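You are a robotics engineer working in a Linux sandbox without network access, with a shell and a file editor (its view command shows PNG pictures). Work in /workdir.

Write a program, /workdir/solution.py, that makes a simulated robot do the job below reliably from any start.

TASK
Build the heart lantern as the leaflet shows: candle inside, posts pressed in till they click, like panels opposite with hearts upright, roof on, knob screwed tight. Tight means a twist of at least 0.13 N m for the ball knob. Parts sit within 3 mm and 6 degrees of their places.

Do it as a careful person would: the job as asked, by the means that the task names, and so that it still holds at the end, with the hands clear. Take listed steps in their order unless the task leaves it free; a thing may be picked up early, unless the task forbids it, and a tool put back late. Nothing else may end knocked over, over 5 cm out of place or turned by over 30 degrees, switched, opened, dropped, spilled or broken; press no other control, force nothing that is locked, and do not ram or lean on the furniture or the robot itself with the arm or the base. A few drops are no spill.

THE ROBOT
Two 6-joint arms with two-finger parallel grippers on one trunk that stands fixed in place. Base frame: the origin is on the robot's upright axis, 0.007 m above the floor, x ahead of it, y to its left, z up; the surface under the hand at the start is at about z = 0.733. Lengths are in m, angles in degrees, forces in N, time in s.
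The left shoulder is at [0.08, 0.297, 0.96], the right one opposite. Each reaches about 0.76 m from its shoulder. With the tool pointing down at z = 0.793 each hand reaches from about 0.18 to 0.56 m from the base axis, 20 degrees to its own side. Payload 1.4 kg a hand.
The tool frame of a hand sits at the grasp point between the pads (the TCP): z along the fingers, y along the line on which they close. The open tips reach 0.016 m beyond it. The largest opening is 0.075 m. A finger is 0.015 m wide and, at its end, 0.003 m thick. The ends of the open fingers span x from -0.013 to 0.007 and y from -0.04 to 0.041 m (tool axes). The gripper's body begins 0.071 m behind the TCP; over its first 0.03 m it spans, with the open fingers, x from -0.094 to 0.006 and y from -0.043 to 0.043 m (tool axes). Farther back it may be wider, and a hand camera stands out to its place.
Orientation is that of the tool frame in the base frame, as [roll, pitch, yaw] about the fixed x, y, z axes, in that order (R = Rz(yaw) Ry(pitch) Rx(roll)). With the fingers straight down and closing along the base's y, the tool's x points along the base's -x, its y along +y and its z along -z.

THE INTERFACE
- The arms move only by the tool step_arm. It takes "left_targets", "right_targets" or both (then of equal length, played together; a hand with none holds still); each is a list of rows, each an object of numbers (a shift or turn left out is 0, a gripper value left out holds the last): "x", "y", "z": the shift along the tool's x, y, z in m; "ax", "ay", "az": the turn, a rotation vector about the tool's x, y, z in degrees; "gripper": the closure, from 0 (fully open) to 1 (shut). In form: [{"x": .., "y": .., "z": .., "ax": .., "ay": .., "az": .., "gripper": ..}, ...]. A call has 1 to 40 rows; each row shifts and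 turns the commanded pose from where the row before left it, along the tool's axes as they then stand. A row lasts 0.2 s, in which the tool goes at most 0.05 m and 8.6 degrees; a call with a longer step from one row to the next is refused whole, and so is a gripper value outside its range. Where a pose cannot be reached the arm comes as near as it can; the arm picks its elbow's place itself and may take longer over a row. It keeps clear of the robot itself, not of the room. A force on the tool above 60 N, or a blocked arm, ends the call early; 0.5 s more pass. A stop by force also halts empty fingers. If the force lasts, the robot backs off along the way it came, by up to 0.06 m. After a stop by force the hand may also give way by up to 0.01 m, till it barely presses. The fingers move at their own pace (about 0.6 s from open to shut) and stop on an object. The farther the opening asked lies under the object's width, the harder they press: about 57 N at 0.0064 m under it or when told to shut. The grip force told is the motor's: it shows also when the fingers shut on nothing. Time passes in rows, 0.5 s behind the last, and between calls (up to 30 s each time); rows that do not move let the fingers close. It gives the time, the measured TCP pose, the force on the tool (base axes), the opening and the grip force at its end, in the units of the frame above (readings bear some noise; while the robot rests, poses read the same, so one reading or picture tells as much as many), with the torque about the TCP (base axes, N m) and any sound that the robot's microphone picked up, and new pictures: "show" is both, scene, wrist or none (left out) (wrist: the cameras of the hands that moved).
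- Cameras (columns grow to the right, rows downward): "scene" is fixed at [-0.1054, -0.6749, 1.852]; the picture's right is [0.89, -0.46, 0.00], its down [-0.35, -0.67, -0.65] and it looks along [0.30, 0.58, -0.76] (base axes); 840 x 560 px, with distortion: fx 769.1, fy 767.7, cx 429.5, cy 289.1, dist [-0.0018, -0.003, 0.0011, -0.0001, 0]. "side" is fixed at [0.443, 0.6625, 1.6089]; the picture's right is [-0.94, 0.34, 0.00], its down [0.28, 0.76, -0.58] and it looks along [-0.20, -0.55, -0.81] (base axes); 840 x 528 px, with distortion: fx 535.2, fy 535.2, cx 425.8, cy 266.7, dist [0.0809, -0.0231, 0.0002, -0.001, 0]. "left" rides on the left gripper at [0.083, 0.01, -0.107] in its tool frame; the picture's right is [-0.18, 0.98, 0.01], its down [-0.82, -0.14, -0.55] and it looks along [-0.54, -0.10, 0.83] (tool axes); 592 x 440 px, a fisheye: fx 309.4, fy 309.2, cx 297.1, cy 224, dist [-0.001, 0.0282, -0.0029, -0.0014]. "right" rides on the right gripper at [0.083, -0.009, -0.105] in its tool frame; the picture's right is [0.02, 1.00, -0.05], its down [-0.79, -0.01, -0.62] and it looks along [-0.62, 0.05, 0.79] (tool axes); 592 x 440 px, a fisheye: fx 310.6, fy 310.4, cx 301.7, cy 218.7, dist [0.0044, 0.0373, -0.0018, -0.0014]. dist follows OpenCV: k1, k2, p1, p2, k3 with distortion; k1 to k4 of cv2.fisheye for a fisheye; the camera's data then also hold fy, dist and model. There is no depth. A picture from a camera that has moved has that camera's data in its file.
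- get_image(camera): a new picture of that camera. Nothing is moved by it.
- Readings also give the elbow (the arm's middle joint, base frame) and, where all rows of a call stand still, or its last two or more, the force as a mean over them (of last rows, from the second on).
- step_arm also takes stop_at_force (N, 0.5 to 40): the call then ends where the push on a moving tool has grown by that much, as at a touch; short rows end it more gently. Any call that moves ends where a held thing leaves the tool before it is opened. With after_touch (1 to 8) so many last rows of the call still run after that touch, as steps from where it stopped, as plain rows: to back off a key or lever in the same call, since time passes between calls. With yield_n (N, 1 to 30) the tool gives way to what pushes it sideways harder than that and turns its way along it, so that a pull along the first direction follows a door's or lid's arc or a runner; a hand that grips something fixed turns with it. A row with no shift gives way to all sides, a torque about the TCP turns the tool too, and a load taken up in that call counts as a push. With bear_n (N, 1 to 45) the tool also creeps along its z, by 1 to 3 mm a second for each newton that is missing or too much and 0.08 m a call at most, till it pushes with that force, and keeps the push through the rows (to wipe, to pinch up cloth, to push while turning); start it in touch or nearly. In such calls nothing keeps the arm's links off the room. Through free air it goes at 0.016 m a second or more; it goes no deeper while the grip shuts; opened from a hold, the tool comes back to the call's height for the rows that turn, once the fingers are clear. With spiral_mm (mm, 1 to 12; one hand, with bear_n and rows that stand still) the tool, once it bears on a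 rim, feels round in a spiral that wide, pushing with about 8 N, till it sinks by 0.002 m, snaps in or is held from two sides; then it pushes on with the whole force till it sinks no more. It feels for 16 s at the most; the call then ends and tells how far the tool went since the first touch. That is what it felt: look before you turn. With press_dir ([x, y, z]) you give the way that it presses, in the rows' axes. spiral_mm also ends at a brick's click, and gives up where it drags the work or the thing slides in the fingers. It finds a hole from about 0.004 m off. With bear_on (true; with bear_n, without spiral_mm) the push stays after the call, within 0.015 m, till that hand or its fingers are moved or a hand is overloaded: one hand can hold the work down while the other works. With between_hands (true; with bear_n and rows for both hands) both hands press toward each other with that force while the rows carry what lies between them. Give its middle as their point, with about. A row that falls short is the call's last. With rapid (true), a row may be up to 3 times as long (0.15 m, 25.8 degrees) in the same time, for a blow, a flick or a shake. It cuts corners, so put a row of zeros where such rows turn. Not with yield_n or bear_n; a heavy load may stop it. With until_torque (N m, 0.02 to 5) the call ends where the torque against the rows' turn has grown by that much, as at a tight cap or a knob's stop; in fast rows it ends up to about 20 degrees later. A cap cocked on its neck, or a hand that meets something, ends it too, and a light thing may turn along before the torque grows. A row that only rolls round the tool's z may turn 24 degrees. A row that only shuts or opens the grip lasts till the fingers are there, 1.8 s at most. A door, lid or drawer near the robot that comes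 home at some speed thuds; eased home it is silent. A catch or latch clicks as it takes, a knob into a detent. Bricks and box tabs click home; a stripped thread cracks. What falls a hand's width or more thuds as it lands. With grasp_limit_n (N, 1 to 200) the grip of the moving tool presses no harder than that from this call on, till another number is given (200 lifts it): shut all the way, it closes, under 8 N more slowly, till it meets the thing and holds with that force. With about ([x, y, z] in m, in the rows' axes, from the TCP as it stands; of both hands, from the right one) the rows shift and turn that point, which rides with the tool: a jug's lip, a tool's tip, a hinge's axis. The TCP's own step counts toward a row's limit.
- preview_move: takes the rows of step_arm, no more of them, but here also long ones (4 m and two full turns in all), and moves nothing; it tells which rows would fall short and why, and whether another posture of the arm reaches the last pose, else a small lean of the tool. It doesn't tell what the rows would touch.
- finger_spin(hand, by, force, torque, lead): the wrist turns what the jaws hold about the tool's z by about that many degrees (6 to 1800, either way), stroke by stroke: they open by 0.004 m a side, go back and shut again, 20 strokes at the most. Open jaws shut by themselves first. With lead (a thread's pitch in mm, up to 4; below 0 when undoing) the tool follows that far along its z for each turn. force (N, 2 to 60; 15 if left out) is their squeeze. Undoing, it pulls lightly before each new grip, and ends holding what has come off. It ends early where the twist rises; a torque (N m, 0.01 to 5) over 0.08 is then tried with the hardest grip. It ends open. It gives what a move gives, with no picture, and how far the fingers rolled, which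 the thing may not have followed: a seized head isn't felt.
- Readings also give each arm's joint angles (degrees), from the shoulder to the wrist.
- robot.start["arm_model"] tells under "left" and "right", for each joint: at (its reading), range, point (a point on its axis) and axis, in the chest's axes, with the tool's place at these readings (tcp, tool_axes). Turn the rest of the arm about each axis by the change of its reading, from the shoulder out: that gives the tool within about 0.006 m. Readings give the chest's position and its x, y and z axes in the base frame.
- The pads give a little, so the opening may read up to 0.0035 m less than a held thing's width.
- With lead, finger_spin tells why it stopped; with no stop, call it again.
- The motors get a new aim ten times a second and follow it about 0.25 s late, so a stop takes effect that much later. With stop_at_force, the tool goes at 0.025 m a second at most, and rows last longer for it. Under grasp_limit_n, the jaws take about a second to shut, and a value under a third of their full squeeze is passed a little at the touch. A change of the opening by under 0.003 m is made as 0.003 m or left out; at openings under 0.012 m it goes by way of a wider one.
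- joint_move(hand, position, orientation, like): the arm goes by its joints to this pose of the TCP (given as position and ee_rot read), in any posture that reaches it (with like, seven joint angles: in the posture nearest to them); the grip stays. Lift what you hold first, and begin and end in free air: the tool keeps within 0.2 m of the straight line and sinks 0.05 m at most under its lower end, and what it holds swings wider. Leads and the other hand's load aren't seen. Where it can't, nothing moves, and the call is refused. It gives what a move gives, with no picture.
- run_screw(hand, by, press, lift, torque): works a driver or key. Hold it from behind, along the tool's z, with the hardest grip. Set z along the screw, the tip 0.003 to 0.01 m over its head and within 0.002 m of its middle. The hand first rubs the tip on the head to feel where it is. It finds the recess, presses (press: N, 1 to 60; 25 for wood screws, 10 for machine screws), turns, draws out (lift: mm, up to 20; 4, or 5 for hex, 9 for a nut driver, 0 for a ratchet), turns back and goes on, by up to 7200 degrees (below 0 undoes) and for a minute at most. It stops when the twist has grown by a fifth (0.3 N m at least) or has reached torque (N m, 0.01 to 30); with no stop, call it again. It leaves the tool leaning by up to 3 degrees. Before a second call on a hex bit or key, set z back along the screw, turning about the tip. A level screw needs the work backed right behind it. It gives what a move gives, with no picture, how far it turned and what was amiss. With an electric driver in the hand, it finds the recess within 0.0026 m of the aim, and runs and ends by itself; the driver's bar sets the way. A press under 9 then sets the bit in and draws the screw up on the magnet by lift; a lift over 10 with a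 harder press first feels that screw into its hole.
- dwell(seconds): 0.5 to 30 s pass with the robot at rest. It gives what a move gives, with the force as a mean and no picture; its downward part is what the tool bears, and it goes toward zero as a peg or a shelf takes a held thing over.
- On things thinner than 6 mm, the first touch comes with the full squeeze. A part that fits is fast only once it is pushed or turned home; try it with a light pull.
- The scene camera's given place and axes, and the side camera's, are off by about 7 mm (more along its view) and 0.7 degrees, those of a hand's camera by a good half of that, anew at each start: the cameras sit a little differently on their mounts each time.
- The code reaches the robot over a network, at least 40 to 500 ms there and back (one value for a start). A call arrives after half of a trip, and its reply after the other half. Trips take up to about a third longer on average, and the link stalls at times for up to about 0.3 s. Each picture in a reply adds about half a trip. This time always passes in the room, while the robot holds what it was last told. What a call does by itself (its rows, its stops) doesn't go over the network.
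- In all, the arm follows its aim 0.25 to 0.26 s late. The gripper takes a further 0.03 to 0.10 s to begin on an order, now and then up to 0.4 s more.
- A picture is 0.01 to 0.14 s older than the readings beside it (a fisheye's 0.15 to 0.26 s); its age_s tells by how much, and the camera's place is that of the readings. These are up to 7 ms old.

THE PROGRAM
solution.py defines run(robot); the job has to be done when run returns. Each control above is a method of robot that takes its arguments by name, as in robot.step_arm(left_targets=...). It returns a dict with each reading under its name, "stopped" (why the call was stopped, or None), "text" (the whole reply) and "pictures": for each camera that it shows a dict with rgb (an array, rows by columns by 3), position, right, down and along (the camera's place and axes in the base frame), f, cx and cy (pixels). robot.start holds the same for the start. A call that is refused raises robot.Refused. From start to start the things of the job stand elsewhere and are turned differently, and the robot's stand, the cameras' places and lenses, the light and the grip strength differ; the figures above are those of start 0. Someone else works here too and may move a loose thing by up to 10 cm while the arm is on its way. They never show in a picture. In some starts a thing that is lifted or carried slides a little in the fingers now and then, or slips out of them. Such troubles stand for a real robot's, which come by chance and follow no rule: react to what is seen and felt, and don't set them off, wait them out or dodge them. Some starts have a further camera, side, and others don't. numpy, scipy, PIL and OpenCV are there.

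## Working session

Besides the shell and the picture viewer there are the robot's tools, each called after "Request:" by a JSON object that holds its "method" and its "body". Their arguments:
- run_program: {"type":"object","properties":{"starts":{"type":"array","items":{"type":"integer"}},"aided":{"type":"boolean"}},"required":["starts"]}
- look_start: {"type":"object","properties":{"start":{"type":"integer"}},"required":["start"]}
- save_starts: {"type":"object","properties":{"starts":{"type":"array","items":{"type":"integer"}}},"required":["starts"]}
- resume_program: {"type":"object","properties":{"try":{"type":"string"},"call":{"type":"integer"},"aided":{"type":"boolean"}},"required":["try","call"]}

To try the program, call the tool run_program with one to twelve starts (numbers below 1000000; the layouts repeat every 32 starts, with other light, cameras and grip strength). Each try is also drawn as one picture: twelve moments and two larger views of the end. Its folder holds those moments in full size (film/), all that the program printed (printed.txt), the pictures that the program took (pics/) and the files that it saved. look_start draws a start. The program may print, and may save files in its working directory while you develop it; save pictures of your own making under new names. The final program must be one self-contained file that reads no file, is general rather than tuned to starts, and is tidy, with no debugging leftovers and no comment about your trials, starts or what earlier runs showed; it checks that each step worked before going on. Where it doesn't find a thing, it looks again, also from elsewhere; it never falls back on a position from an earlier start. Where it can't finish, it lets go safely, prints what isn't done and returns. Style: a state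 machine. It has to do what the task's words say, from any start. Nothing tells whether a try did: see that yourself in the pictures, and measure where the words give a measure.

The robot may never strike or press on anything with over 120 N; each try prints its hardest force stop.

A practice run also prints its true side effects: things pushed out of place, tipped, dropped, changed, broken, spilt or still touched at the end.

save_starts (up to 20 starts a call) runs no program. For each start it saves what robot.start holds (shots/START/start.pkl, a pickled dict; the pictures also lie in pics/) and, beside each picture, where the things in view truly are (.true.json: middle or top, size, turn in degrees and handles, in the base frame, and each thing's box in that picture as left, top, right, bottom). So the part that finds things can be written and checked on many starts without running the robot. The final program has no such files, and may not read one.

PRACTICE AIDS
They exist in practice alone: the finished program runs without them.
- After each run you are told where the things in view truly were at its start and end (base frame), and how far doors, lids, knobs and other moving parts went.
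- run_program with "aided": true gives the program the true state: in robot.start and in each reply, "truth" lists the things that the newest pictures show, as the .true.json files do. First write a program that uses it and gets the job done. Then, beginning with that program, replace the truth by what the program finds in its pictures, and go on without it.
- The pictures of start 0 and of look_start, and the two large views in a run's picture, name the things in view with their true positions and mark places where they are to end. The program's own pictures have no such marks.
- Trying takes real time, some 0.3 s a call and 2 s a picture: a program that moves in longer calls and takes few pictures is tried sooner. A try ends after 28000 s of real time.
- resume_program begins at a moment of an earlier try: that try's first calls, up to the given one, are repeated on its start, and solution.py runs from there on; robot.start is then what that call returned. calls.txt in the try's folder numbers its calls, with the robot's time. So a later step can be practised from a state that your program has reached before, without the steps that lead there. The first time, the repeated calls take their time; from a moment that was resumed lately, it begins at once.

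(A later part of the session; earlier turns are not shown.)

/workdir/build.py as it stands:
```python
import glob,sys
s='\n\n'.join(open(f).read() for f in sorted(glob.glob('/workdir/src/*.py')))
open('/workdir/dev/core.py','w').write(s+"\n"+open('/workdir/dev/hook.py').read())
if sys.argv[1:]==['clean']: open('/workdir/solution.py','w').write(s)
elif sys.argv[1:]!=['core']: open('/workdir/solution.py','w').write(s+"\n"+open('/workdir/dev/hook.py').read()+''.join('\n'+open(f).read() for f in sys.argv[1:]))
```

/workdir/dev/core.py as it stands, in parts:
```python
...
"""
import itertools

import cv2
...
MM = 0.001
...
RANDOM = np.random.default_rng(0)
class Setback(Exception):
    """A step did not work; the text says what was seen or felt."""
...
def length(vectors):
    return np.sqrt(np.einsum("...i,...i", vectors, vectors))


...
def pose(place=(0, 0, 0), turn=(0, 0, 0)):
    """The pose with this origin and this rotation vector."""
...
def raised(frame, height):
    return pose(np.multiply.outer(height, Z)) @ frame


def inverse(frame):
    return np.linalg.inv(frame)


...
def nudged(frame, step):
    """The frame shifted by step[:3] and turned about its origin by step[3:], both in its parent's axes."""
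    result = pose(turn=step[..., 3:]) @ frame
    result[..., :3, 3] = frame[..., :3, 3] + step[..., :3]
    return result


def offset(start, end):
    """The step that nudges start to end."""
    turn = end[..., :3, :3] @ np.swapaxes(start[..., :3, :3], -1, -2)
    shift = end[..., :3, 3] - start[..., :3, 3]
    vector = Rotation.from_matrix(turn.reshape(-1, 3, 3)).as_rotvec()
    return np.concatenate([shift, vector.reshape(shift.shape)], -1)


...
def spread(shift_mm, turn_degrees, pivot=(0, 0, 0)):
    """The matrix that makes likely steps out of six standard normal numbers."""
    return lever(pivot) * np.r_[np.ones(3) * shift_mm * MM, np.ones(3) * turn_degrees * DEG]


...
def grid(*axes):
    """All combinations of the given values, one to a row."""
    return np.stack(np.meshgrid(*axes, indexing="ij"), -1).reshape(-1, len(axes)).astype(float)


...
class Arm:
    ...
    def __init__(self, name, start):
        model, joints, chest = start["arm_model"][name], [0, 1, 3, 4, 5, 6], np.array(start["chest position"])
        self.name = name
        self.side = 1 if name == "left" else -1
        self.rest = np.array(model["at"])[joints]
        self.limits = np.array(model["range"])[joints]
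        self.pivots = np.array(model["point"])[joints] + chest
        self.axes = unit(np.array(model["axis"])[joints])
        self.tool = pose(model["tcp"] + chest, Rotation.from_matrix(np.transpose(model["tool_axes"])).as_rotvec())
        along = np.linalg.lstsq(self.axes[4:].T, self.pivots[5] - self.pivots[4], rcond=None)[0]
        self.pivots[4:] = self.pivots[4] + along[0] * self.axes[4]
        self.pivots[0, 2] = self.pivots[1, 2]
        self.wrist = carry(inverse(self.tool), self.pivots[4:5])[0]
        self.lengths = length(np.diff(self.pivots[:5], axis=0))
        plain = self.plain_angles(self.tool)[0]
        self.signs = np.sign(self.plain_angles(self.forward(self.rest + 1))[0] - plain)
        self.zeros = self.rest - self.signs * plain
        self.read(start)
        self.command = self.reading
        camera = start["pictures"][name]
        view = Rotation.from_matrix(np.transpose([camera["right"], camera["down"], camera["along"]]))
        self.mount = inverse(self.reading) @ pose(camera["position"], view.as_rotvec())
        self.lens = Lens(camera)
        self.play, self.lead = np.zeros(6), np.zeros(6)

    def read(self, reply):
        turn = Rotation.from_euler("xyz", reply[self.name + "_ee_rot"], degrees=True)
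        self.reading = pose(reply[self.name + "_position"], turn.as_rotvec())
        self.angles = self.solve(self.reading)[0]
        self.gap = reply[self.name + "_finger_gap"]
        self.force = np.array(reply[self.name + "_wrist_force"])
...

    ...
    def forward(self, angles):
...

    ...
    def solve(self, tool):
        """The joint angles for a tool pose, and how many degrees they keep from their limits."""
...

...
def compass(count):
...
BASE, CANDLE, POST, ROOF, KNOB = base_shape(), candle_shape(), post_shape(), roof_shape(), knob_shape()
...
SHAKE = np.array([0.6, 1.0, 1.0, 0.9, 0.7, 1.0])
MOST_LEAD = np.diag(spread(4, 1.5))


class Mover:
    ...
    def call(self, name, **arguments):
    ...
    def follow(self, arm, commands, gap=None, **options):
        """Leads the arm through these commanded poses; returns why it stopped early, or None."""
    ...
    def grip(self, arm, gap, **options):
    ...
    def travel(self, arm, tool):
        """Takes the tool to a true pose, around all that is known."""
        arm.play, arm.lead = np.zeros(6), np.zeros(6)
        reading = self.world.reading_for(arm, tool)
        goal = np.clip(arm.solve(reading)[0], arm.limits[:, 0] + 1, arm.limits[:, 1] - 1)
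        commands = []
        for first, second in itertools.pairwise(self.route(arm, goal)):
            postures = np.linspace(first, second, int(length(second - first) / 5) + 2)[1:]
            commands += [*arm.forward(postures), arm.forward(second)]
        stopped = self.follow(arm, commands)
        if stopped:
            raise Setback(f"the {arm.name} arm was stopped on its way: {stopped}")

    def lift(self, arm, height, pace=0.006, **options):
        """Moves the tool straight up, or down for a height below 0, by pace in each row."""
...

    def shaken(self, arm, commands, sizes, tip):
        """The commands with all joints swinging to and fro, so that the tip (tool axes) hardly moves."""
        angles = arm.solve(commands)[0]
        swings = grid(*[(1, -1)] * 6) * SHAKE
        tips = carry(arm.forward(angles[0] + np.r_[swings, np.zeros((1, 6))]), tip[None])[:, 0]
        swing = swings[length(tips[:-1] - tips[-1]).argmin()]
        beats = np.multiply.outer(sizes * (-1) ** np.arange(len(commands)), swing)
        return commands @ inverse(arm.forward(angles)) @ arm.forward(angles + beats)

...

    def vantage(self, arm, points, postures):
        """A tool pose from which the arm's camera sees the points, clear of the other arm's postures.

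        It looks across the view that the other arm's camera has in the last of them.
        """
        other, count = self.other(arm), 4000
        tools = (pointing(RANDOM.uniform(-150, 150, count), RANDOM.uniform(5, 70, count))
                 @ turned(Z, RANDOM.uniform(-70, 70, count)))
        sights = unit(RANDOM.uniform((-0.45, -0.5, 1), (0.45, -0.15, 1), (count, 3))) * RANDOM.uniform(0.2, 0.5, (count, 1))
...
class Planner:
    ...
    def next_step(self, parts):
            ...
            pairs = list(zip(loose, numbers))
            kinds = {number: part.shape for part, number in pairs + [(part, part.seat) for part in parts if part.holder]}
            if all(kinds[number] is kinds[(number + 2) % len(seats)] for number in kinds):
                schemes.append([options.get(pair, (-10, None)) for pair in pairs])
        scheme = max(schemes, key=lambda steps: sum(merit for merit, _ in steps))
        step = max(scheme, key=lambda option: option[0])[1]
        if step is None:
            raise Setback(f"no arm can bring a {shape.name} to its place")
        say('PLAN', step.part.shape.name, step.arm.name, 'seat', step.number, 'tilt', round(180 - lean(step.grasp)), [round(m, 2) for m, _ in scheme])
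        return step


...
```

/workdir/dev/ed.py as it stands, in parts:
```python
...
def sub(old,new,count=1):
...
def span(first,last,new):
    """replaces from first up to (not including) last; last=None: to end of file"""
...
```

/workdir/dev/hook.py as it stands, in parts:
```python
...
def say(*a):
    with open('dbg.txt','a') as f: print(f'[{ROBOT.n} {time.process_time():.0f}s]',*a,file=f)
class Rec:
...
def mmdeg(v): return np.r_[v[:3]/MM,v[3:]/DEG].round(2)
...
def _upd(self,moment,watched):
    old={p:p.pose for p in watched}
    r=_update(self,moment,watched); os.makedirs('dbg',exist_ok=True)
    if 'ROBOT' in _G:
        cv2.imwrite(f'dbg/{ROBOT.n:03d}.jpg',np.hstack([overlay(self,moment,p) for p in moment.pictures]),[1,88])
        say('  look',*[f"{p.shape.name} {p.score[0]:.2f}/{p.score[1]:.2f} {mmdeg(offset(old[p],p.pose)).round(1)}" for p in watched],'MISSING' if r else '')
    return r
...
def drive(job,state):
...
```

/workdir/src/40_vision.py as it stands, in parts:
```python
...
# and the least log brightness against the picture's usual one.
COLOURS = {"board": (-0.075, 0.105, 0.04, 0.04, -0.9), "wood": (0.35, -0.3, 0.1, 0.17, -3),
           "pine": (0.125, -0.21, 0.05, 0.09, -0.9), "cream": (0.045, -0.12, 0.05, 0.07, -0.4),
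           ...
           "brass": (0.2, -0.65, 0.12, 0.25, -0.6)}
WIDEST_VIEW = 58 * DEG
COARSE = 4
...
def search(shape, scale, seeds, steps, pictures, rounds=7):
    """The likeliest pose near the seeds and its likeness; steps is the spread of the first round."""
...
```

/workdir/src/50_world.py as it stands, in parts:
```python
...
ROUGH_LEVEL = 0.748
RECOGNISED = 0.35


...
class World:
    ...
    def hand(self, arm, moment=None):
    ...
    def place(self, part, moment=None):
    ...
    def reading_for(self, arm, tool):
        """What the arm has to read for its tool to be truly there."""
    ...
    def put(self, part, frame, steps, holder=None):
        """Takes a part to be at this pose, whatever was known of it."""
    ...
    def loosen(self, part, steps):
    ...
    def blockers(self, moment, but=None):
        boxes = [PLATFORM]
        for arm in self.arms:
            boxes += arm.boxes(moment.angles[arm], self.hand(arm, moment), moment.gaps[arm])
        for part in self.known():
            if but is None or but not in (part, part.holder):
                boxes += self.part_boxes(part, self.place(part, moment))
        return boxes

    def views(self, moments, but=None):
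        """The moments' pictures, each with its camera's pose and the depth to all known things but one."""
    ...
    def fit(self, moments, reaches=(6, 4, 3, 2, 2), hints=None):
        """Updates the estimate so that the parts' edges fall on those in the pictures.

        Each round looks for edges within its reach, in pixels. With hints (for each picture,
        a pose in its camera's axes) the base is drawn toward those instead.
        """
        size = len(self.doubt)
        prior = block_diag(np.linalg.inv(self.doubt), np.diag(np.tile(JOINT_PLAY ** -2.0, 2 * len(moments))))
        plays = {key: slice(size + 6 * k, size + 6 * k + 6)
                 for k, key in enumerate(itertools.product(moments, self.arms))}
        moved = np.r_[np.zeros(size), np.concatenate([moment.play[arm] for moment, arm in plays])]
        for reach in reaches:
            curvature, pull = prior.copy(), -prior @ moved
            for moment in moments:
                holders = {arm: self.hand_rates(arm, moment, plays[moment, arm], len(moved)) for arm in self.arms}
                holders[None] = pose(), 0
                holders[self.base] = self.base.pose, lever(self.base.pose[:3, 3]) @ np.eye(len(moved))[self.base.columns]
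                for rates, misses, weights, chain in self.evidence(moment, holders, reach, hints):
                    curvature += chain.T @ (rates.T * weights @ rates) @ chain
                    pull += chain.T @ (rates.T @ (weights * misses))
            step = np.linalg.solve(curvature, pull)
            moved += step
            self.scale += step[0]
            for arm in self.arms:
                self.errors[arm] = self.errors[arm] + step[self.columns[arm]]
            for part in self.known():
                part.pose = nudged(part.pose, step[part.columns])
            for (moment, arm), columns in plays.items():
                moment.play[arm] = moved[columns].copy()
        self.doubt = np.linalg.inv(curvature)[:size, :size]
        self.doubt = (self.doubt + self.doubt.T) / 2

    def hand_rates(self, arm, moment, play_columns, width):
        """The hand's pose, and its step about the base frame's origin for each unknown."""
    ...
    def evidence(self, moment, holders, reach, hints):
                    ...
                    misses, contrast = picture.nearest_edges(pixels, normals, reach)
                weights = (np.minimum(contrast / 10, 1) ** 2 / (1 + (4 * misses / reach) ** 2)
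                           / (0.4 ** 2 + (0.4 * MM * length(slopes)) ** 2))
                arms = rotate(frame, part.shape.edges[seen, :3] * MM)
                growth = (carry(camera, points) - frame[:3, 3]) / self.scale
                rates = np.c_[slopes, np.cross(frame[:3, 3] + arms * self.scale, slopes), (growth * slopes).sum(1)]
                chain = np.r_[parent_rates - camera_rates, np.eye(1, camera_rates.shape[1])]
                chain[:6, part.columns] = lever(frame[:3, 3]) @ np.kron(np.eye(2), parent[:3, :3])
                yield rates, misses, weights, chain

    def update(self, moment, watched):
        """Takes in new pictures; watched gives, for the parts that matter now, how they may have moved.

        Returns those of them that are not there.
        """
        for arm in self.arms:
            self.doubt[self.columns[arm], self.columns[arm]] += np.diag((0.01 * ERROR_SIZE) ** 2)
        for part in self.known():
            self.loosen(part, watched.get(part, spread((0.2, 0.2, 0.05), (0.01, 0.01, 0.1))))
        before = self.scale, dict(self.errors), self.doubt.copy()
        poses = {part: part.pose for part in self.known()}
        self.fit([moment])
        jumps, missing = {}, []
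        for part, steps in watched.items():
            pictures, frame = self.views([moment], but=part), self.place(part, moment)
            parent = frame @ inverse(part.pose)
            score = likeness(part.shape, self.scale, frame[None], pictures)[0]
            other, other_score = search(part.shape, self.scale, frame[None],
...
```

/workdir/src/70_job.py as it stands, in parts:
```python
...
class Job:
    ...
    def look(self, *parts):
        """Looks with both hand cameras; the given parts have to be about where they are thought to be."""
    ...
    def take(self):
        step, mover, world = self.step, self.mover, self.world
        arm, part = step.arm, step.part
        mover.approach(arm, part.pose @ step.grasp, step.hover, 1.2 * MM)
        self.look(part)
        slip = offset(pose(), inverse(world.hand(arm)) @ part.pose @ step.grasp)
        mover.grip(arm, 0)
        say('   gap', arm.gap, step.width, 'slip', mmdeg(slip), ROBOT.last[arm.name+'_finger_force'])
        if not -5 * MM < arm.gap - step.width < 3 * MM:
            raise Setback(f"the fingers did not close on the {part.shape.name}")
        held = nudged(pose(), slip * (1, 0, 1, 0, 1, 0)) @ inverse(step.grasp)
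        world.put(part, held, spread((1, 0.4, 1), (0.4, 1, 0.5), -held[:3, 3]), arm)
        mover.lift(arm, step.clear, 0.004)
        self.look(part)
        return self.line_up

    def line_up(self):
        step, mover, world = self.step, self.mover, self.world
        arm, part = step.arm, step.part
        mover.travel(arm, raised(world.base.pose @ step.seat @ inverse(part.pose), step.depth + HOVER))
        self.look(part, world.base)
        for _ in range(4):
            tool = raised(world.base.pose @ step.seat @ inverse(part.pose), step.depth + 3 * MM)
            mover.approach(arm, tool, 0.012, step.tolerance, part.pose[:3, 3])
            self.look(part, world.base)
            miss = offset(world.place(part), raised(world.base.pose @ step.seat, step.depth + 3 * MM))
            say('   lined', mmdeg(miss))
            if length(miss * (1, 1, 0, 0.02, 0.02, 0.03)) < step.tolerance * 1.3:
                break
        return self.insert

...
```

```bash
cd /workdir && export OMP_NUM_THREADS=1 OPENBLAS_NUM_THREADS=1 && PYTHONPATH=dev python3 - <<'E'
from ed import *
span('COLOURS = {','WIDEST_VIEW','''COLOURS = {"board": (-0.095, 0.09, 0.045, 0.04, -0.8), "wood": (0.31, -0.27, 0.11, 0.17, -3),
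           "pine": (0.12, -0.22, 0.06, 0.09, -0.8), "cream": (0.02, -0.125, 0.07, 0.07, -0.4),
           "pink": (0.55, 0.17, 0.14, 0.12, -3), "grey": (0.07, -0.025, 0.08, 0.05, -0.9),
           "slate": (0, 0.045, 0.04, 0.04, -0.5), "red": (1.35, 0.2, 0.33, 0.4, -3),
           "brass": (0.23, -0.56, 0.1, 0.17, -0.6)}
''')
span('''        before = self.scale, dict(self.errors)''','''        for arm in self.arms:
            arm.play = moment''','''        before = self.saved(moment)
        agreement = self.fit([moment])
        missing = []
        for part, steps in watched.items():
            part.score = agreement[part], 0
            if agreement[part] > SURE:
                continue
            frame, fitted = self.place(part, moment), self.saved(moment)
            parent = frame @ inverse(part.pose)
            other, score = search(part.shape, self.scale, frame[None], 4 * np.kron(np.eye(2), parent[:3, :3]) @ steps,
                                  self.views([moment], but=part))
            self.restore(before, moment)
            part.pose = inverse(parent) @ other
            self.loosen(part, 2 * steps)
            jumped = self.saved(moment)
            second = self.fit([moment], (4, 3, 2, 2))
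            part.score = agreement[part], second[part], score
            if second[part] > agreement[part] + 0.05:
                before, agreement = jumped, second
            else:
                self.restore(fitted, moment)
            if agreement[part] < DOUBTFUL or score < RECOGNISED - 0.1:
                missing.append(part)
        if missing:
            self.restore(before, moment)
''')
sub('''    def update(self, moment, watched):''','''    def saved(self, moment):
        return self.scale, dict(self.errors), self.doubt.copy(), dict(moment.play), [part.pose for part in self.parts]

    def restore(self, saved, moment):
        self.scale, self.errors, self.doubt, moment.play, poses = map(copy.copy, saved)
        for part, frame in zip(self.parts, poses):
            part.pose = frame

    def update(self, moment, watched):''')
sub('import itertools\n','import copy\nimport itertools\n')
sub('''RECOGNISED = 0.35
''','''RECOGNISED = 0.35  # the least likeness of a part that is found
DOUBTFUL, SURE = 0.45, 0.85  # shares of a part's edges that lie on edges in the pictures
''')
sub('''        a pose in its camera's axes) the base is drawn toward those instead.
''','''        a pose in its camera's axes) the base is drawn toward those instead.
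        Returns for each part the share of its visible edges that agree with the pictures.
''')
sub('''-prior @ moved
''','''-prior @ moved
            hits = {part: [] for part in self.parts}
''')
sub('''                for rates, misses, weights, chain in''','''                for part, rates, misses, weights, chain, agree in''')
sub('''(weights * misses))
            step =''','''(weights * misses))
                    hits[part].extend(agree)
            step =''')
sub('''self.doubt.T) / 2
''','''self.doubt.T) / 2
        return {part: sum(agree) / (len(agree) + 2) for part, agree in hits.items()}
''')
sub('''yield rates, misses, weights, chain''','''yield part, rates, misses, weights, chain, (np.abs(misses) < 0.6 + 0.2 * MM * length(slopes)) & (contrast > 2.5)''')
span('''    def shaken(self''','''    def vantage''','''    def shake_along(self, arm, commands, sizes, tip=None, **options):
        """Follows the commands with all joints swinging to and fro, so that none stays stuck in its friction.

        The swings are matched so that the tip (tool axes) hardly moves.
        """
        angles = arm.solve(commands)[0]
        swings = grid(*[(1, -1)] * 6) * SHAKE
        tips = (arm.forward(angles[0] + np.r_[swings, np.zeros((1, 6))]) @ pose(0 * Z if tip is None else tip))[:, :3, 3]
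        swing = swings[length(tips[:-1] - tips[-1]).argmin()] * RANDOM.choice((1, -1))
        beats = np.multiply.outer(sizes * (-1) ** np.arange(len(commands)), swing)
        shaken = commands @ inverse(arm.forward(angles)) @ arm.forward(angles + beats)
        return self.follow(arm, [*shaken, commands[-1]], **options)

    def approach(self, arm, tool, tolerance, tip=None):
        """Goes straight to a true pose nearby, and shakes the arm till its tip has settled there."""
        wanted, at_tip = self.world.reading_for(arm, tool), pose(0 * Z if tip is None else tip)
        way = offset(arm.command, wanted)
        shares = np.linspace(0, 1, int(length(way[:3]) / 0.008) + 2)[1:, None]
        stopped = self.follow(arm, nudged(arm.command, shares * way))
        for attempt in range(6):
            miss = offset(arm.reading @ at_tip, wanted)
            say('   approach', attempt, mmdeg(miss).round(1))
            if stopped:
                raise Setback(f"the {arm.name} arm was stopped: {stopped}")
            if attempt == 5 or length(miss * (1, 1, 0.5, 0.04, 0.04, 0.04)) < tolerance * (1 + 0.2 * attempt):
                return
            stopped = self.shake_along(arm, np.array([wanted] * 14), np.linspace(1.6, 0.3, 14), tip)

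    def seek(self, arm, tool, tip, sink):
        """Sets the tip lightly on the rim that the true pose brings it to, and feels round till it has sunk in."""
        aim = raised(self.world.reading_for(arm, tool), -sink - LIGHT_TOUCH)
        entry = (tool @ pose(tip))[2, 3]
        commands = nudged(arm.command, np.linspace(0.1, 1, 10)[:, None] * offset(arm.command, aim))
        for radius in (1.5, 3, 4, 5.5, None):
            stopped = self.shake_along(arm, commands, 1, tip)
            say('   seek', mmdeg(offset(tool @ pose(tip), self.world.hand(arm) @ pose(tip))).round(1), arm.force)
            if (self.world.hand(arm) @ pose(tip))[2, 3] < entry - sink:
                return True
            if stopped or radius is None:
                return False
            commands = pose(np.r_[compass(14), [X, 0 * X]] * radius * MM) @ aim

''')
sub('MOST_LEAD = np.diag(spread(4, 1.5))\n','LIGHT_TOUCH = 0.006  # a command this far beyond a touch presses with about 2 N\n')
sub('self.play, self.lead = np.zeros(6), np.zeros(6)','self.play = np.zeros(6)')
sub('arm.play, arm.lead = np.zeros(6), np.zeros(6)','arm.play = np.zeros(6)')
sub('''        mover.approach(arm, part.pose @ step.grasp, step.hover, 1.2 * MM)
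''','''        mover.approach(arm, raised(part.pose @ step.grasp, step.hover), 2 * MM)
        mover.approach(arm, part.pose @ step.grasp, 1.2 * MM)
''')
span('''        for _ in range(4):
            tool = raised(world.base''','''        return self.insert''','''        tool = raised(world.base.pose @ step.seat @ inverse(part.pose), step.depth + 8 * MM)
        mover.approach(arm, tool, 1.5 * MM, part.pose[:3, 3])
        self.look(part, world.base)
''')
sub("[round(m, 2) for m, _ in scheme]","np.array([m for m, _ in scheme])")
s=open('dev/hook.py').read().replace("{p.score[0]:.2f}/{p.score[1]:.2f}","{np.array(p.score)}").replace("""    with open('dbg.txt','a') as f: print(f'[{ROBOT.n} {time.process_time():.0f}s]',*a,file=f)""","""    import re
    t=' '.join(map(str,a)); t=re.sub(r'-?0\\.(?!\\d)','0',re.sub(r'(?<=\\S) +',' ',t).replace('[ ','[').replace(' ]',']'))
    with open('dbg.txt','a') as f: print(ROBOT.n,t,file=f)"""); open('dev/hook.py','w').write(s)
E
cat > dev/x1.py <<'E'
def insert(self):
    step,mover,world=self.step,self.mover,self.world; arm,part=step.arm,step.part
    def rep(t): say('   ',t,mmdeg(offset(world.base.pose@step.seat,world.place(part))).round(1),'lag',mmdeg(offset(arm.command,arm.reading)).round(1),arm.force,arm.torque,arm.gap,[l for l in ROBOT.last['text'].split('\n') if not l.startswith(('left','right','chest','time'))])
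    final=world.base.pose@step.seat@inverse(part.pose); tip=part.pose[:3,3]
    if not mover.seek(arm,raised(final,step.depth),tip,3*MM): say('NOT IN'); return None
    n=sum(p.holder is world.base for p in world.parts)
    aim=raised(world.reading_for(arm,final),-.006); way=offset(arm.command,aim)
    mover.shake_along(arm,nudged(arm.command,np.linspace(0,1,int(length(way[:3])/.005)+3)[1:,None]*way),.8,tip); rep('down')
    if n==1:
        for k in range(7):
            mover.lift(arm,-.012,.003); rep(k)
            if 'click' in ROBOT.last['text']: break
        mover.follow(arm,[aim]); rep('back')
    elif part.shape is POST:
        for f in ((15,30,45) if n==2 else (45,)):
            mover.follow(arm,[arm.command]*12,bear_n=f); rep(f)
            if 'click' in ROBOT.last['text']: break
        mover.follow(arm,[arm.command]*3); rep('after')
    world.put(part,inverse(world.base.pose)@world.place(part),spread(1,1),world.base); part.seat=step.number
    mover.grip(arm,step.opening); rep('open'); mover.lift(arm,step.hover+.01); rep('up'); 
    if part.shape is POST:
        T=arm.reading; mover.call('joint_move',hand=arm.name,position=T[:3,3].round(4).tolist(),orientation=ROBOT.last[arm.name+'_ee_rot']); arm.command=T; rep('jm')
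    self.look(part,world.base); say('   sits',mmdeg(offset(step.seat,part.pose)))
    return self.choose if n<8 else None
Job.insert=insert
def _run(robot):
    job=Job(robot); drive(job,job.survey)
E
python3 build.py dev/x1.py
```

```text
(no output)
```

Request:
{"method": "run_program", "body": {"starts": [26]}}

```text
start 26: the program ran to its end; ended at 351 s after 177 calls; force stops 0; side effects: lantern post is still touched; picture: runs/012_start26/film.png
truly, at the start (base frame, m): lantern base middle [0.405, 0.092, 0.755], turned 102.0 degrees; flameless candle middle [0.345, 0.518, 0.779], turned 23.0 degrees; lantern panel middle [0.387, 0.451, 0.803], turned 15.0 degrees; lantern panel middle [0.395, 0.399, 0.803], turned -165.0 degrees; lantern panel middle [0.421, 0.299, 0.803], turned -165.0 degrees; lantern panel middle [0.398, 0.371, 0.803], turned -171.0 degrees; lantern roof middle [0.384, -0.123, 0.775], turned 100.0 degrees; lantern post middle [0.6, 0.031, 0.811], turned 89.0 degrees; lantern post middle [0.599, -0.025, 0.811], turned 89.0 degrees; lantern post middle [0.598, -0.081, 0.811], turned 95.0 degrees; lantern post middle [0.596, -0.138, 0.811], turned 175.0 degrees; ball knob middle [0.257, 0.246, 0.754], turned 53.0 degrees; lantern project board middle [0.43, 0.144, 0.736], turned -76.0 degrees; panel rack middle [0.402, 0.374, 0.754], turned -75.0 degrees; post rack middle [0.598, -0.053, 0.751], turned -91.0 degrees; lantern leaflet middle [0.757, 0.205, 0.861], turned -78.0 degrees
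truly, at the end (base frame, m): lantern base middle [0.436, 0.1, 0.798], turned 103.0 degrees; flameless candle middle [0.529, 0.12, 0.762], turned 105.0 degrees; lantern panel middle [0.39, 0.449, 0.803], turned 15.0 degrees; lantern panel middle [0.397, 0.401, 0.803], turned -165.0 degrees; lantern panel middle [0.423, 0.301, 0.803], turned -165.0 degrees; lantern panel middle [0.4, 0.372, 0.803], turned -171.0 degrees; lantern roof middle [0.386, -0.121, 0.775], turned 100.0 degrees; lantern post middle [0.602, 0.033, 0.811], turned 89.0 degrees; lantern post middle [0.601, -0.024, 0.811], turned 89.0 degrees; lantern post middle [0.459, 0.058, 0.872], turned 103.0 degrees; lantern post middle [0.519, 0.072, 0.802], turned -166.0 degrees; ball knob middle [0.259, 0.248, 0.754], turned 54.0 degrees; post rack middle [0.6, -0.052, 0.751], turned -91.0 degrees; lantern project board middle [0.432, 0.146, 0.736], turned -76.0 degrees; lantern leaflet middle [0.757, 0.205, 0.861], turned -78.0 degrees; panel rack middle [0.404, 0.376, 0.754], turned -75.0 degrees
st):
  File "solution.py", line 1442, in run
    try: _G['_run'](ROBOT)
         ~~~~~~~~~~^^^^^^^
  File "solution.py", line 1486, in _run
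    job=Job(robot); drive(job,job.survey)
                    ~~~~~^^^^^^^^^^^^^^^^
  File "solution.py", line 1456, in drive
    state=state()
  File "solution.py", line 1482, in insert
    self.look(part,world.base); say('   sits',mmdeg(offset(step.seat,part.pose)))
    ~~~~~~~~~^^^^^^^^^^^^^^^^^
  File "solution.py", line 1329, in look
    raise Setback(f"the {missing[0].shape.name} is not where it was")
<run_path>.Setback: the post is not where it was
```

```bash
cd /workdir && wc -l src/* dev/* && ls runs
```

```text
     27 src/00_head.py
    110 src/10_geometry.py
    123 src/20_arm.py
    183 src/30_shapes.py
    179 src/40_vision.py
    304 src/50_world.py
    234 src/60_motion.py
    103 src/65_plan.py
    113 src/70_job.py
      0 dev/__pycache__
     27 dev/ba.py
     96 dev/base.py
     25 dev/cmp.py
   1458 dev/core.py
     11 dev/ed.py
     65 dev/hook.py
    111 dev/vis0.py
     27 dev/x1.py
   3196 totalwc: dev/__pycache__: Is a directory
```

```bash
cd /workdir && cat dev/x1.py && cat runs/012_start26/dbg.txt | tail -150 | cut -c1-220
```

```text
def insert(self):
    step,mover,world=self.step,self.mover,self.world; arm,part=step.arm,step.part
    def rep(t): say('   ',t,mmdeg(offset(world.base.pose@step.seat,world.place(part))).round(1),'lag',mmdeg(offset(arm.command,arm.reading)).round(1),arm.force,arm.torque,arm.gap,[l for l in ROBOT.last['text'].split('\n') if not l.startswith(('left','right','chest','time'))])
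    final=world.base.pose@step.seat@inverse(part.pose); tip=part.pose[:3,3]
    if not mover.seek(arm,raised(final,step.depth),tip,3*MM): say('NOT IN'); return None
    n=sum(p.holder is world.base for p in world.parts)
    aim=raised(world.reading_for(arm,final),-.006); way=offset(arm.command,aim)
    mover.shake_along(arm,nudged(arm.command,np.linspace(0,1,int(length(way[:3])/.005)+3)[1:,None]*way),.8,tip); rep('down')
    if n==1:
        for k in range(7):
            mover.lift(arm,-.012,.003); rep(k)
            if 'click' in ROBOT.last['text']: break
        mover.follow(arm,[aim]); rep('back')
    elif part.shape is POST:
        for f in ((15,30,45) if n==2 else (45,)):
            mover.follow(arm,[arm.command]*12,bear_n=f); rep(f)
            if 'click' in ROBOT.last['text']: break
        mover.follow(arm,[arm.command]*3); rep('after')
    world.put(part,inverse(world.base.pose)@world.place(part),spread(1,1),world.base); part.seat=step.number
    mover.grip(arm,step.opening); rep('open'); mover.lift(arm,step.hover+.01); rep('up'); 
    if part.shape is POST:
        T=arm.reading; mover.call('joint_move',hand=arm.name,position=T[:3,3].round(4).tolist(),orientation=ROBOT.last[arm.name+'_ee_rot']); arm.command=T; rep('jm')
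    self.look(part,world.base); say('   sits',mmdeg(offset(step.seat,part.pose)))
    return self.choose if n<8 else None
Job.insert=insert
def _run(robot):
    job=Job(robot); drive(job,job.survey)
0 STATE survey
48 STATE choose
48 PLAN candle left seat 0 tilt 15 [0]
48 STATE reach
54   look candle [0.93 0] [-0.7 1. 0.6 0 0.1 0] 
54 STATE take
55    approach 0 [0.5 2.6 -1.4 0.6 -0.2 0.1]
56    approach 1 [0.5 0.4 -0.4 0 -0.2 0]
57    approach 0 [-0.9 -0.1 -2.6 -0.3 0.1 0.1]
58    approach 1 [1.1 0.4 0.4 0 -0.3 -0.1]
61   look candle [0.89 0] [0 0.1 0.4 -0.5 -0.6 0] 
62    gap 0.0409 0.04126084233408401 slip [-1.39 0.6 -0.82 0.28 -0.78 -0.2] 54.5
66   look candle [0.82 0.32 0.6] [0 0 1.1 0 0.2 0] 
66 STATE line_up
70   look candle [0.9 0] [-0.6 0 0.2 0 -0.4 0] base [0.93 0] [0.1 -0.4 0 0 0 0] 
71    approach 0 [1. -1.1 41.6 -0.3 0.1 0.2]
72    approach 1 [4.3 -1.1 44.4 -0.1 -0.3 -0.1]
73    approach 2 [3. -1.5 43.8 -0.3 -0.3 0.1]
74    approach 3 [3.8 -1. 43.4 -0.2 -0.4 -0.2]
75    approach 4 [4.5 -1.6 42.8 -0.3 -0.4 0.2]
76    approach 5 [3.8 -1.4 42.6 -0.2 -0.5 0]
79   look candle [0.86 0] [0 0 0.1 0 0.2 0] base [0.91 0] [0 0 0 0 0 0] 
79 STATE insert
80    seek [0.8 0.6 -5.2 0.1 -0.1 0.2] [-0.2 0.1 0.7]
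81     down [0.8 -0.6 1.5 0.1 -0.2 0] lag [0.7 -0.6 7.5 0.1 -0.1 0] [-0.6 1.5 3.6] [-0.03 -0.09 0.06] 0.0409 []
82     open [0.8 -0.6 1.5 0.1 -0.2 0] lag [0 0.6 3.5 0.1 0 0.1] [-0.3 0.8 0.6] [0.02 0.05 -0.01] 0.0628 []
83     up [0.8 -0.6 1.5 0.1 -0.2 0] lag [-0.4 0.9 -5.2 0.3 0.4 0] [0.3 0 -1.] [-0.04 -0.01 0.02] 0.0628 []
86   look candle [0.81 0.81 0.8] [-0.3 0.6 0 0.4 0.3 0] base [0.91 0] [-0.1 0.2 0 0 0 0] 
86    sits [0.36 -0.06 1.51 0.47 0.15 -0.03]
86 STATE choose
86 PLAN post right seat 2 tilt 30 [-0.25 -0.17 -0.06 -0.06]
86 STATE reach
92   look post [0.79 0.75 0.74] [1. -1.3 -0.3 0.3 0 0.4] 
92 STATE take
93    approach 0 [-0.3 -2.4 -2.5 -0.1 0.1 -0.2]
94    approach 1 [-0.3 0.6 -1. 0 -0.1 0.1]
95    approach 0 [1.6 0.7 3.7 0.3 -0.6 0]
96    approach 1 [0.8 -0.3 0.6 0 -0.2 0.1]
99   look post [0.72 0.62 0.68] [-1.2 1.6 0.4 -0.2 -0.1 -0.6] 
100    gap 0.0182 0.018752974369774095 slip [-0.71 0.91 -0.58 0.4 -0.17 0.51] 54.4
104   look post [0.74 0.58 0.64] [0.4 0.4 -0.1 -0.1 0 0] 
104 STATE line_up
108   look post [0.9 0] [-0.3 0 0.3 0.1 0.1 0.2] base [0.95 0] [-0.1 0.2 0 0 0 0] 
109    approach 0 [-3.2 -4.3 107.9 0.2 -0.2 -0.3]
110    approach 1 [-1.3 -3.2 112.2 0.3 -0.3 -0.1]
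111    approach 2 [-2.6 -5.1 111.7 0.2 -0.3 0]
112    approach 3 [-3.6 -3. 112.2 0.2 -0.3 0]
113    approach 4 [-4. -3.6 110.7 0.2 0 -0.1]
114    approach 5 [-2.7 -4.4 110.3 0.3 -0.1 0]
117   look post [0.93 0] [0.2 -0.2 -0.1 0.1 0 0] base [0.94 0] [0.1 -0.1 0 0 0 0] 
117 STATE insert
118    seek [0.1 0 -9.6 0.1 0.1 -0.2] [1. 1.4 0]
119     down [0.5 -0.1 0.5 0.1 -0.4 0.3] lag [-0.4 -0.3 6.5 0.1 -0.4 0.3] [-2. -2.3 0.9] [-0.04 0.03 0] 0.018 []
120     0 [-0.1 0.9 -0.4 0.2 -0.5 0.5] lag [-1.2 0.5 17.7 0.2 -0.5 0.5] [-1.9 -1.8 8.9] [-0.25 0.31 -0.01] 0.018 []
121 SOUND heard: snap
121     1 [2.6 0.7 -2.1 0.3 -0.9 0.4] lag [0.8 0.1 28. 0.3 -0.9 0.3] [-2.9 -2.5 12.8] [-0.22 0.38 -0.05] 0.018 ['heard: snap']
122     2 [4.5 1.1 -2.9 0.6 -1.7 0.3] lag [1.1 0 39.3 0.6 -1.7 0.2] [-4.9 -2. 18.7] [-0.3 0.31 -0.08] 0.018 []
123     3 [5.6 1.9 -3.7 0.6 -2.1 0.4] lag [1.3 0.6 50.5 0.6 -2.1 0.3] [-7.1 -4.6 21.6] [-0.21 0.27 -0.08] 0.018 []
124     4 [7.3 2.2 -4.8 0.6 -2.7 0.4] lag [1.8 0.9 61.5 0.6 -2.7 0.3] [-10.3 -7.6 27.7] [-0.18 0.25 -0.09] 0.018 []
125     5 [7.4 1. -9.9 0.2 -2.8 0.5] lag [1.5 0.6 68.3 0.2 -2.8 0.4] [-12.5 -10.1 29.7] [-0.07 0.16 -0.02] 0.018 []
126     6 [11.5 2.7 -11.1 0.2 -4. 0.6] lag [3.3 2.3 79.2 0.2 -4. 0.4] [-14.9 -10.9 35.1] [-0.08 0.23 -0.05] 0.018 []
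127     back [7.3 2.1 2.2 0.4 -2.3 0] lag [2.7 1.3 8.4 0.4 -2.3 -0.1] [-2.6 -2.8 -2.9] [0.01 -0.23 -0.04] 0.018 []
128     open [7.3 2.1 2.2 0.4 -2.3 0] lag [-1.7 0.3 1.1 0 -0.6 0] [-1. -2.3 -0.1] [0.03 -0.06 -0.01] 0.0371 []
129     up [7.3 2.1 2.2 0.4 -2.3 0] lag [-0.6 -0.7 -4.7 -0.6 0.2 0] [-0.4 -1.3 -0.6] [0.02 -0.02 -0.01] 0.0371 []
130     jm [7.3 2.1 2.2 0.4 -2.3 0] lag [-0.1 0 -0.5 -0.1 0 0] [-2.3 -2.5 -0.5] [-0.01 0 0] 0.0371 []
133   look post [0.55 0.92 0.67] [-7.4 -0.7 -2.1 0.1 2.5 0.1] base [0.89 0] [-3.5 0.2 -0.1 0 0 0] 
133    sits [0.1 -0.1 0.02 -0.03 0.2 0.09]
133 STATE choose
133 PLAN post right seat 3 tilt 30 [-0.25 -0.17 -0.06]
133 STATE reach
139   look post [0.89 0] [1.2 0 -0.2 -0.2 -0.1 3.9] 
139 STATE take
140    approach 0 [0.4 -2. -0.7 0.2 0.2 0.4]
141    approach 1 [0.7 -1. 0.4 0.1 -0.1 0.1]
142    approach 0 [-0.4 -2. -1.1 0 0.1 0]
143    approach 1 [-0.6 -0.8 -2.9 -0.1 0.3 0]
144    approach 2 [0.4 0.2 1.9 0.1 0 0]
147   look post [0.86 0] [0.2 0.2 -0.1 0.1 0 1.] 
148    gap 0.0182 0.018726427691829955 slip [-1.83 1.33 -1.32 -0.71 -0.06 -0.78] 54.4
152   look post [0.91 0] [-0.2 1.2 -0.2 -0.5 0.1 0.3] 
152 STATE line_up
156   look post [0.95 0] [-0.2 0 0.3 0 0 -0.1] base [0.85 0] [0 -0.3 0 0 0 0] 
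157    approach 0 [-0.3 -5.5 110.5 0.1 -0.6 -0.6]
158    approach 1 [-4.2 -3.7 109.7 0.3 -0.2 -0.1]
159    approach 2 [-3.2 -2.4 112.7 0.4 -0.4 0.2]
160    approach 3 [-4.2 -3.6 109.9 0.2 -0.4 0.2]
161    approach 4 [-3.5 -4.1 108. 0.1 -0.3 0.2]
162    approach 5 [-4.6 -4. 110.2 0.2 -0.2 0]
165   look post [0.95 0] [0.1 -0.2 -0.2 0.1 0.1 0] base [0.82 0.82 0.36] [0.1 0.2 0 0 0 0] 
165 STATE insert
166    seek [0.6 -0.9 -8.2 -0.1 -0.2 0.2] [0.6 0.1 -0.5]
167     down [1.1 -0.2 0.4 0.3 -0.2 -0.2] lag [0.8 -0.7 6.4 0.3 -0.2 -0.3] [1.2 1.6 1.8] [-0.06 0.07 -0.01] 0.018 []
168 SOUND heard: snap
168     15 [17.2 2.7 -2.7 0.2 -0.6 0.7] lag [16.2 2.3 3.4 0.2 -0.6 0.6] [-5.6 -3.6 10.1] [-0.16 0.36 0.11] 0.018 ['heard: snap']
169     30 [104.4 28.1 -36.3 3.5 -7.8 0.3] lag [89.2 21.9 -29.7 3.5 -7.9 -0.1] [-1.3 -3.9 10.5] [-0.25 0.69 0.12] 0.018 []
170     45 [108.1 35.9 -43. 2.7 -4.1 2.4] lag [99.8 31.1 -35.2 2.6 -4.4 2.1] [-5.6 -3.8 28.2] [-1.52 2.54 -0.02] 0.018 []
171     after [108.6 36.1 -43. 2.8 -4.2 2.4] lag [100.1 31.3 -35.1 2.6 -4.5 2.1] [-4.9 -2.4 28.] [-1.39 2.47 0.05] 0.018 []
172     open [108.6 36.1 -43. 2.8 -4.2 2.4] lag [98. 33.8 -42.7 3.4 -3.3 2.8] [-4.4 -3.4 25.] [-0.91 2.27 0.36] 0.0371 []
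173     up [108.6 36.1 -43. 2.8 -4.2 2.4] lag [99.5 27.9 -96.6 3.3 -3. 1.9] [-2.2 -2. 8.7] [-0.33 0.87 0.11] 0.0371 []
174     jm [108.6 36.1 -43. 2.8 -4.2 2.4] lag [-2.8 0.4 2.6 -0.3 0.4 0.3] [-0.7 0.3 -0.2] [-0.17 0.11 0] 0.0371 []
177   look post [0.24 0.26 0.29] [0 0 0 0 0 0] base [0.18 0.22 0.14] [0 0 0 0 0 0] MISSING
177 Traceback (most recent call last):
  File "solution.py", line 1442, in run
    try: _G['_run'](ROBOT)
         ~~~~~~~~~~^^^^^^^
  File "solution.py", line 1486, in _run
    job=Job(robot); drive(job,job.survey)
                    ~~~~~^^^^^^^^^^^^^^^^
  File "solution.py", line 1456, in drive
    state=state()
  File "solution.py", line 1482, in insert
    self.look(part,world.base); say(' sits',mmdeg(offset(step.seat,part.pose)))
    ~~~~~~~~~^^^^^^^^^^^^^^^^^
  File "solution.py", line 1329, in look
    raise Setback(f"the {missing[0].shape.name} is not where it was")
<run_path>.Setback: the post is not where it was
```

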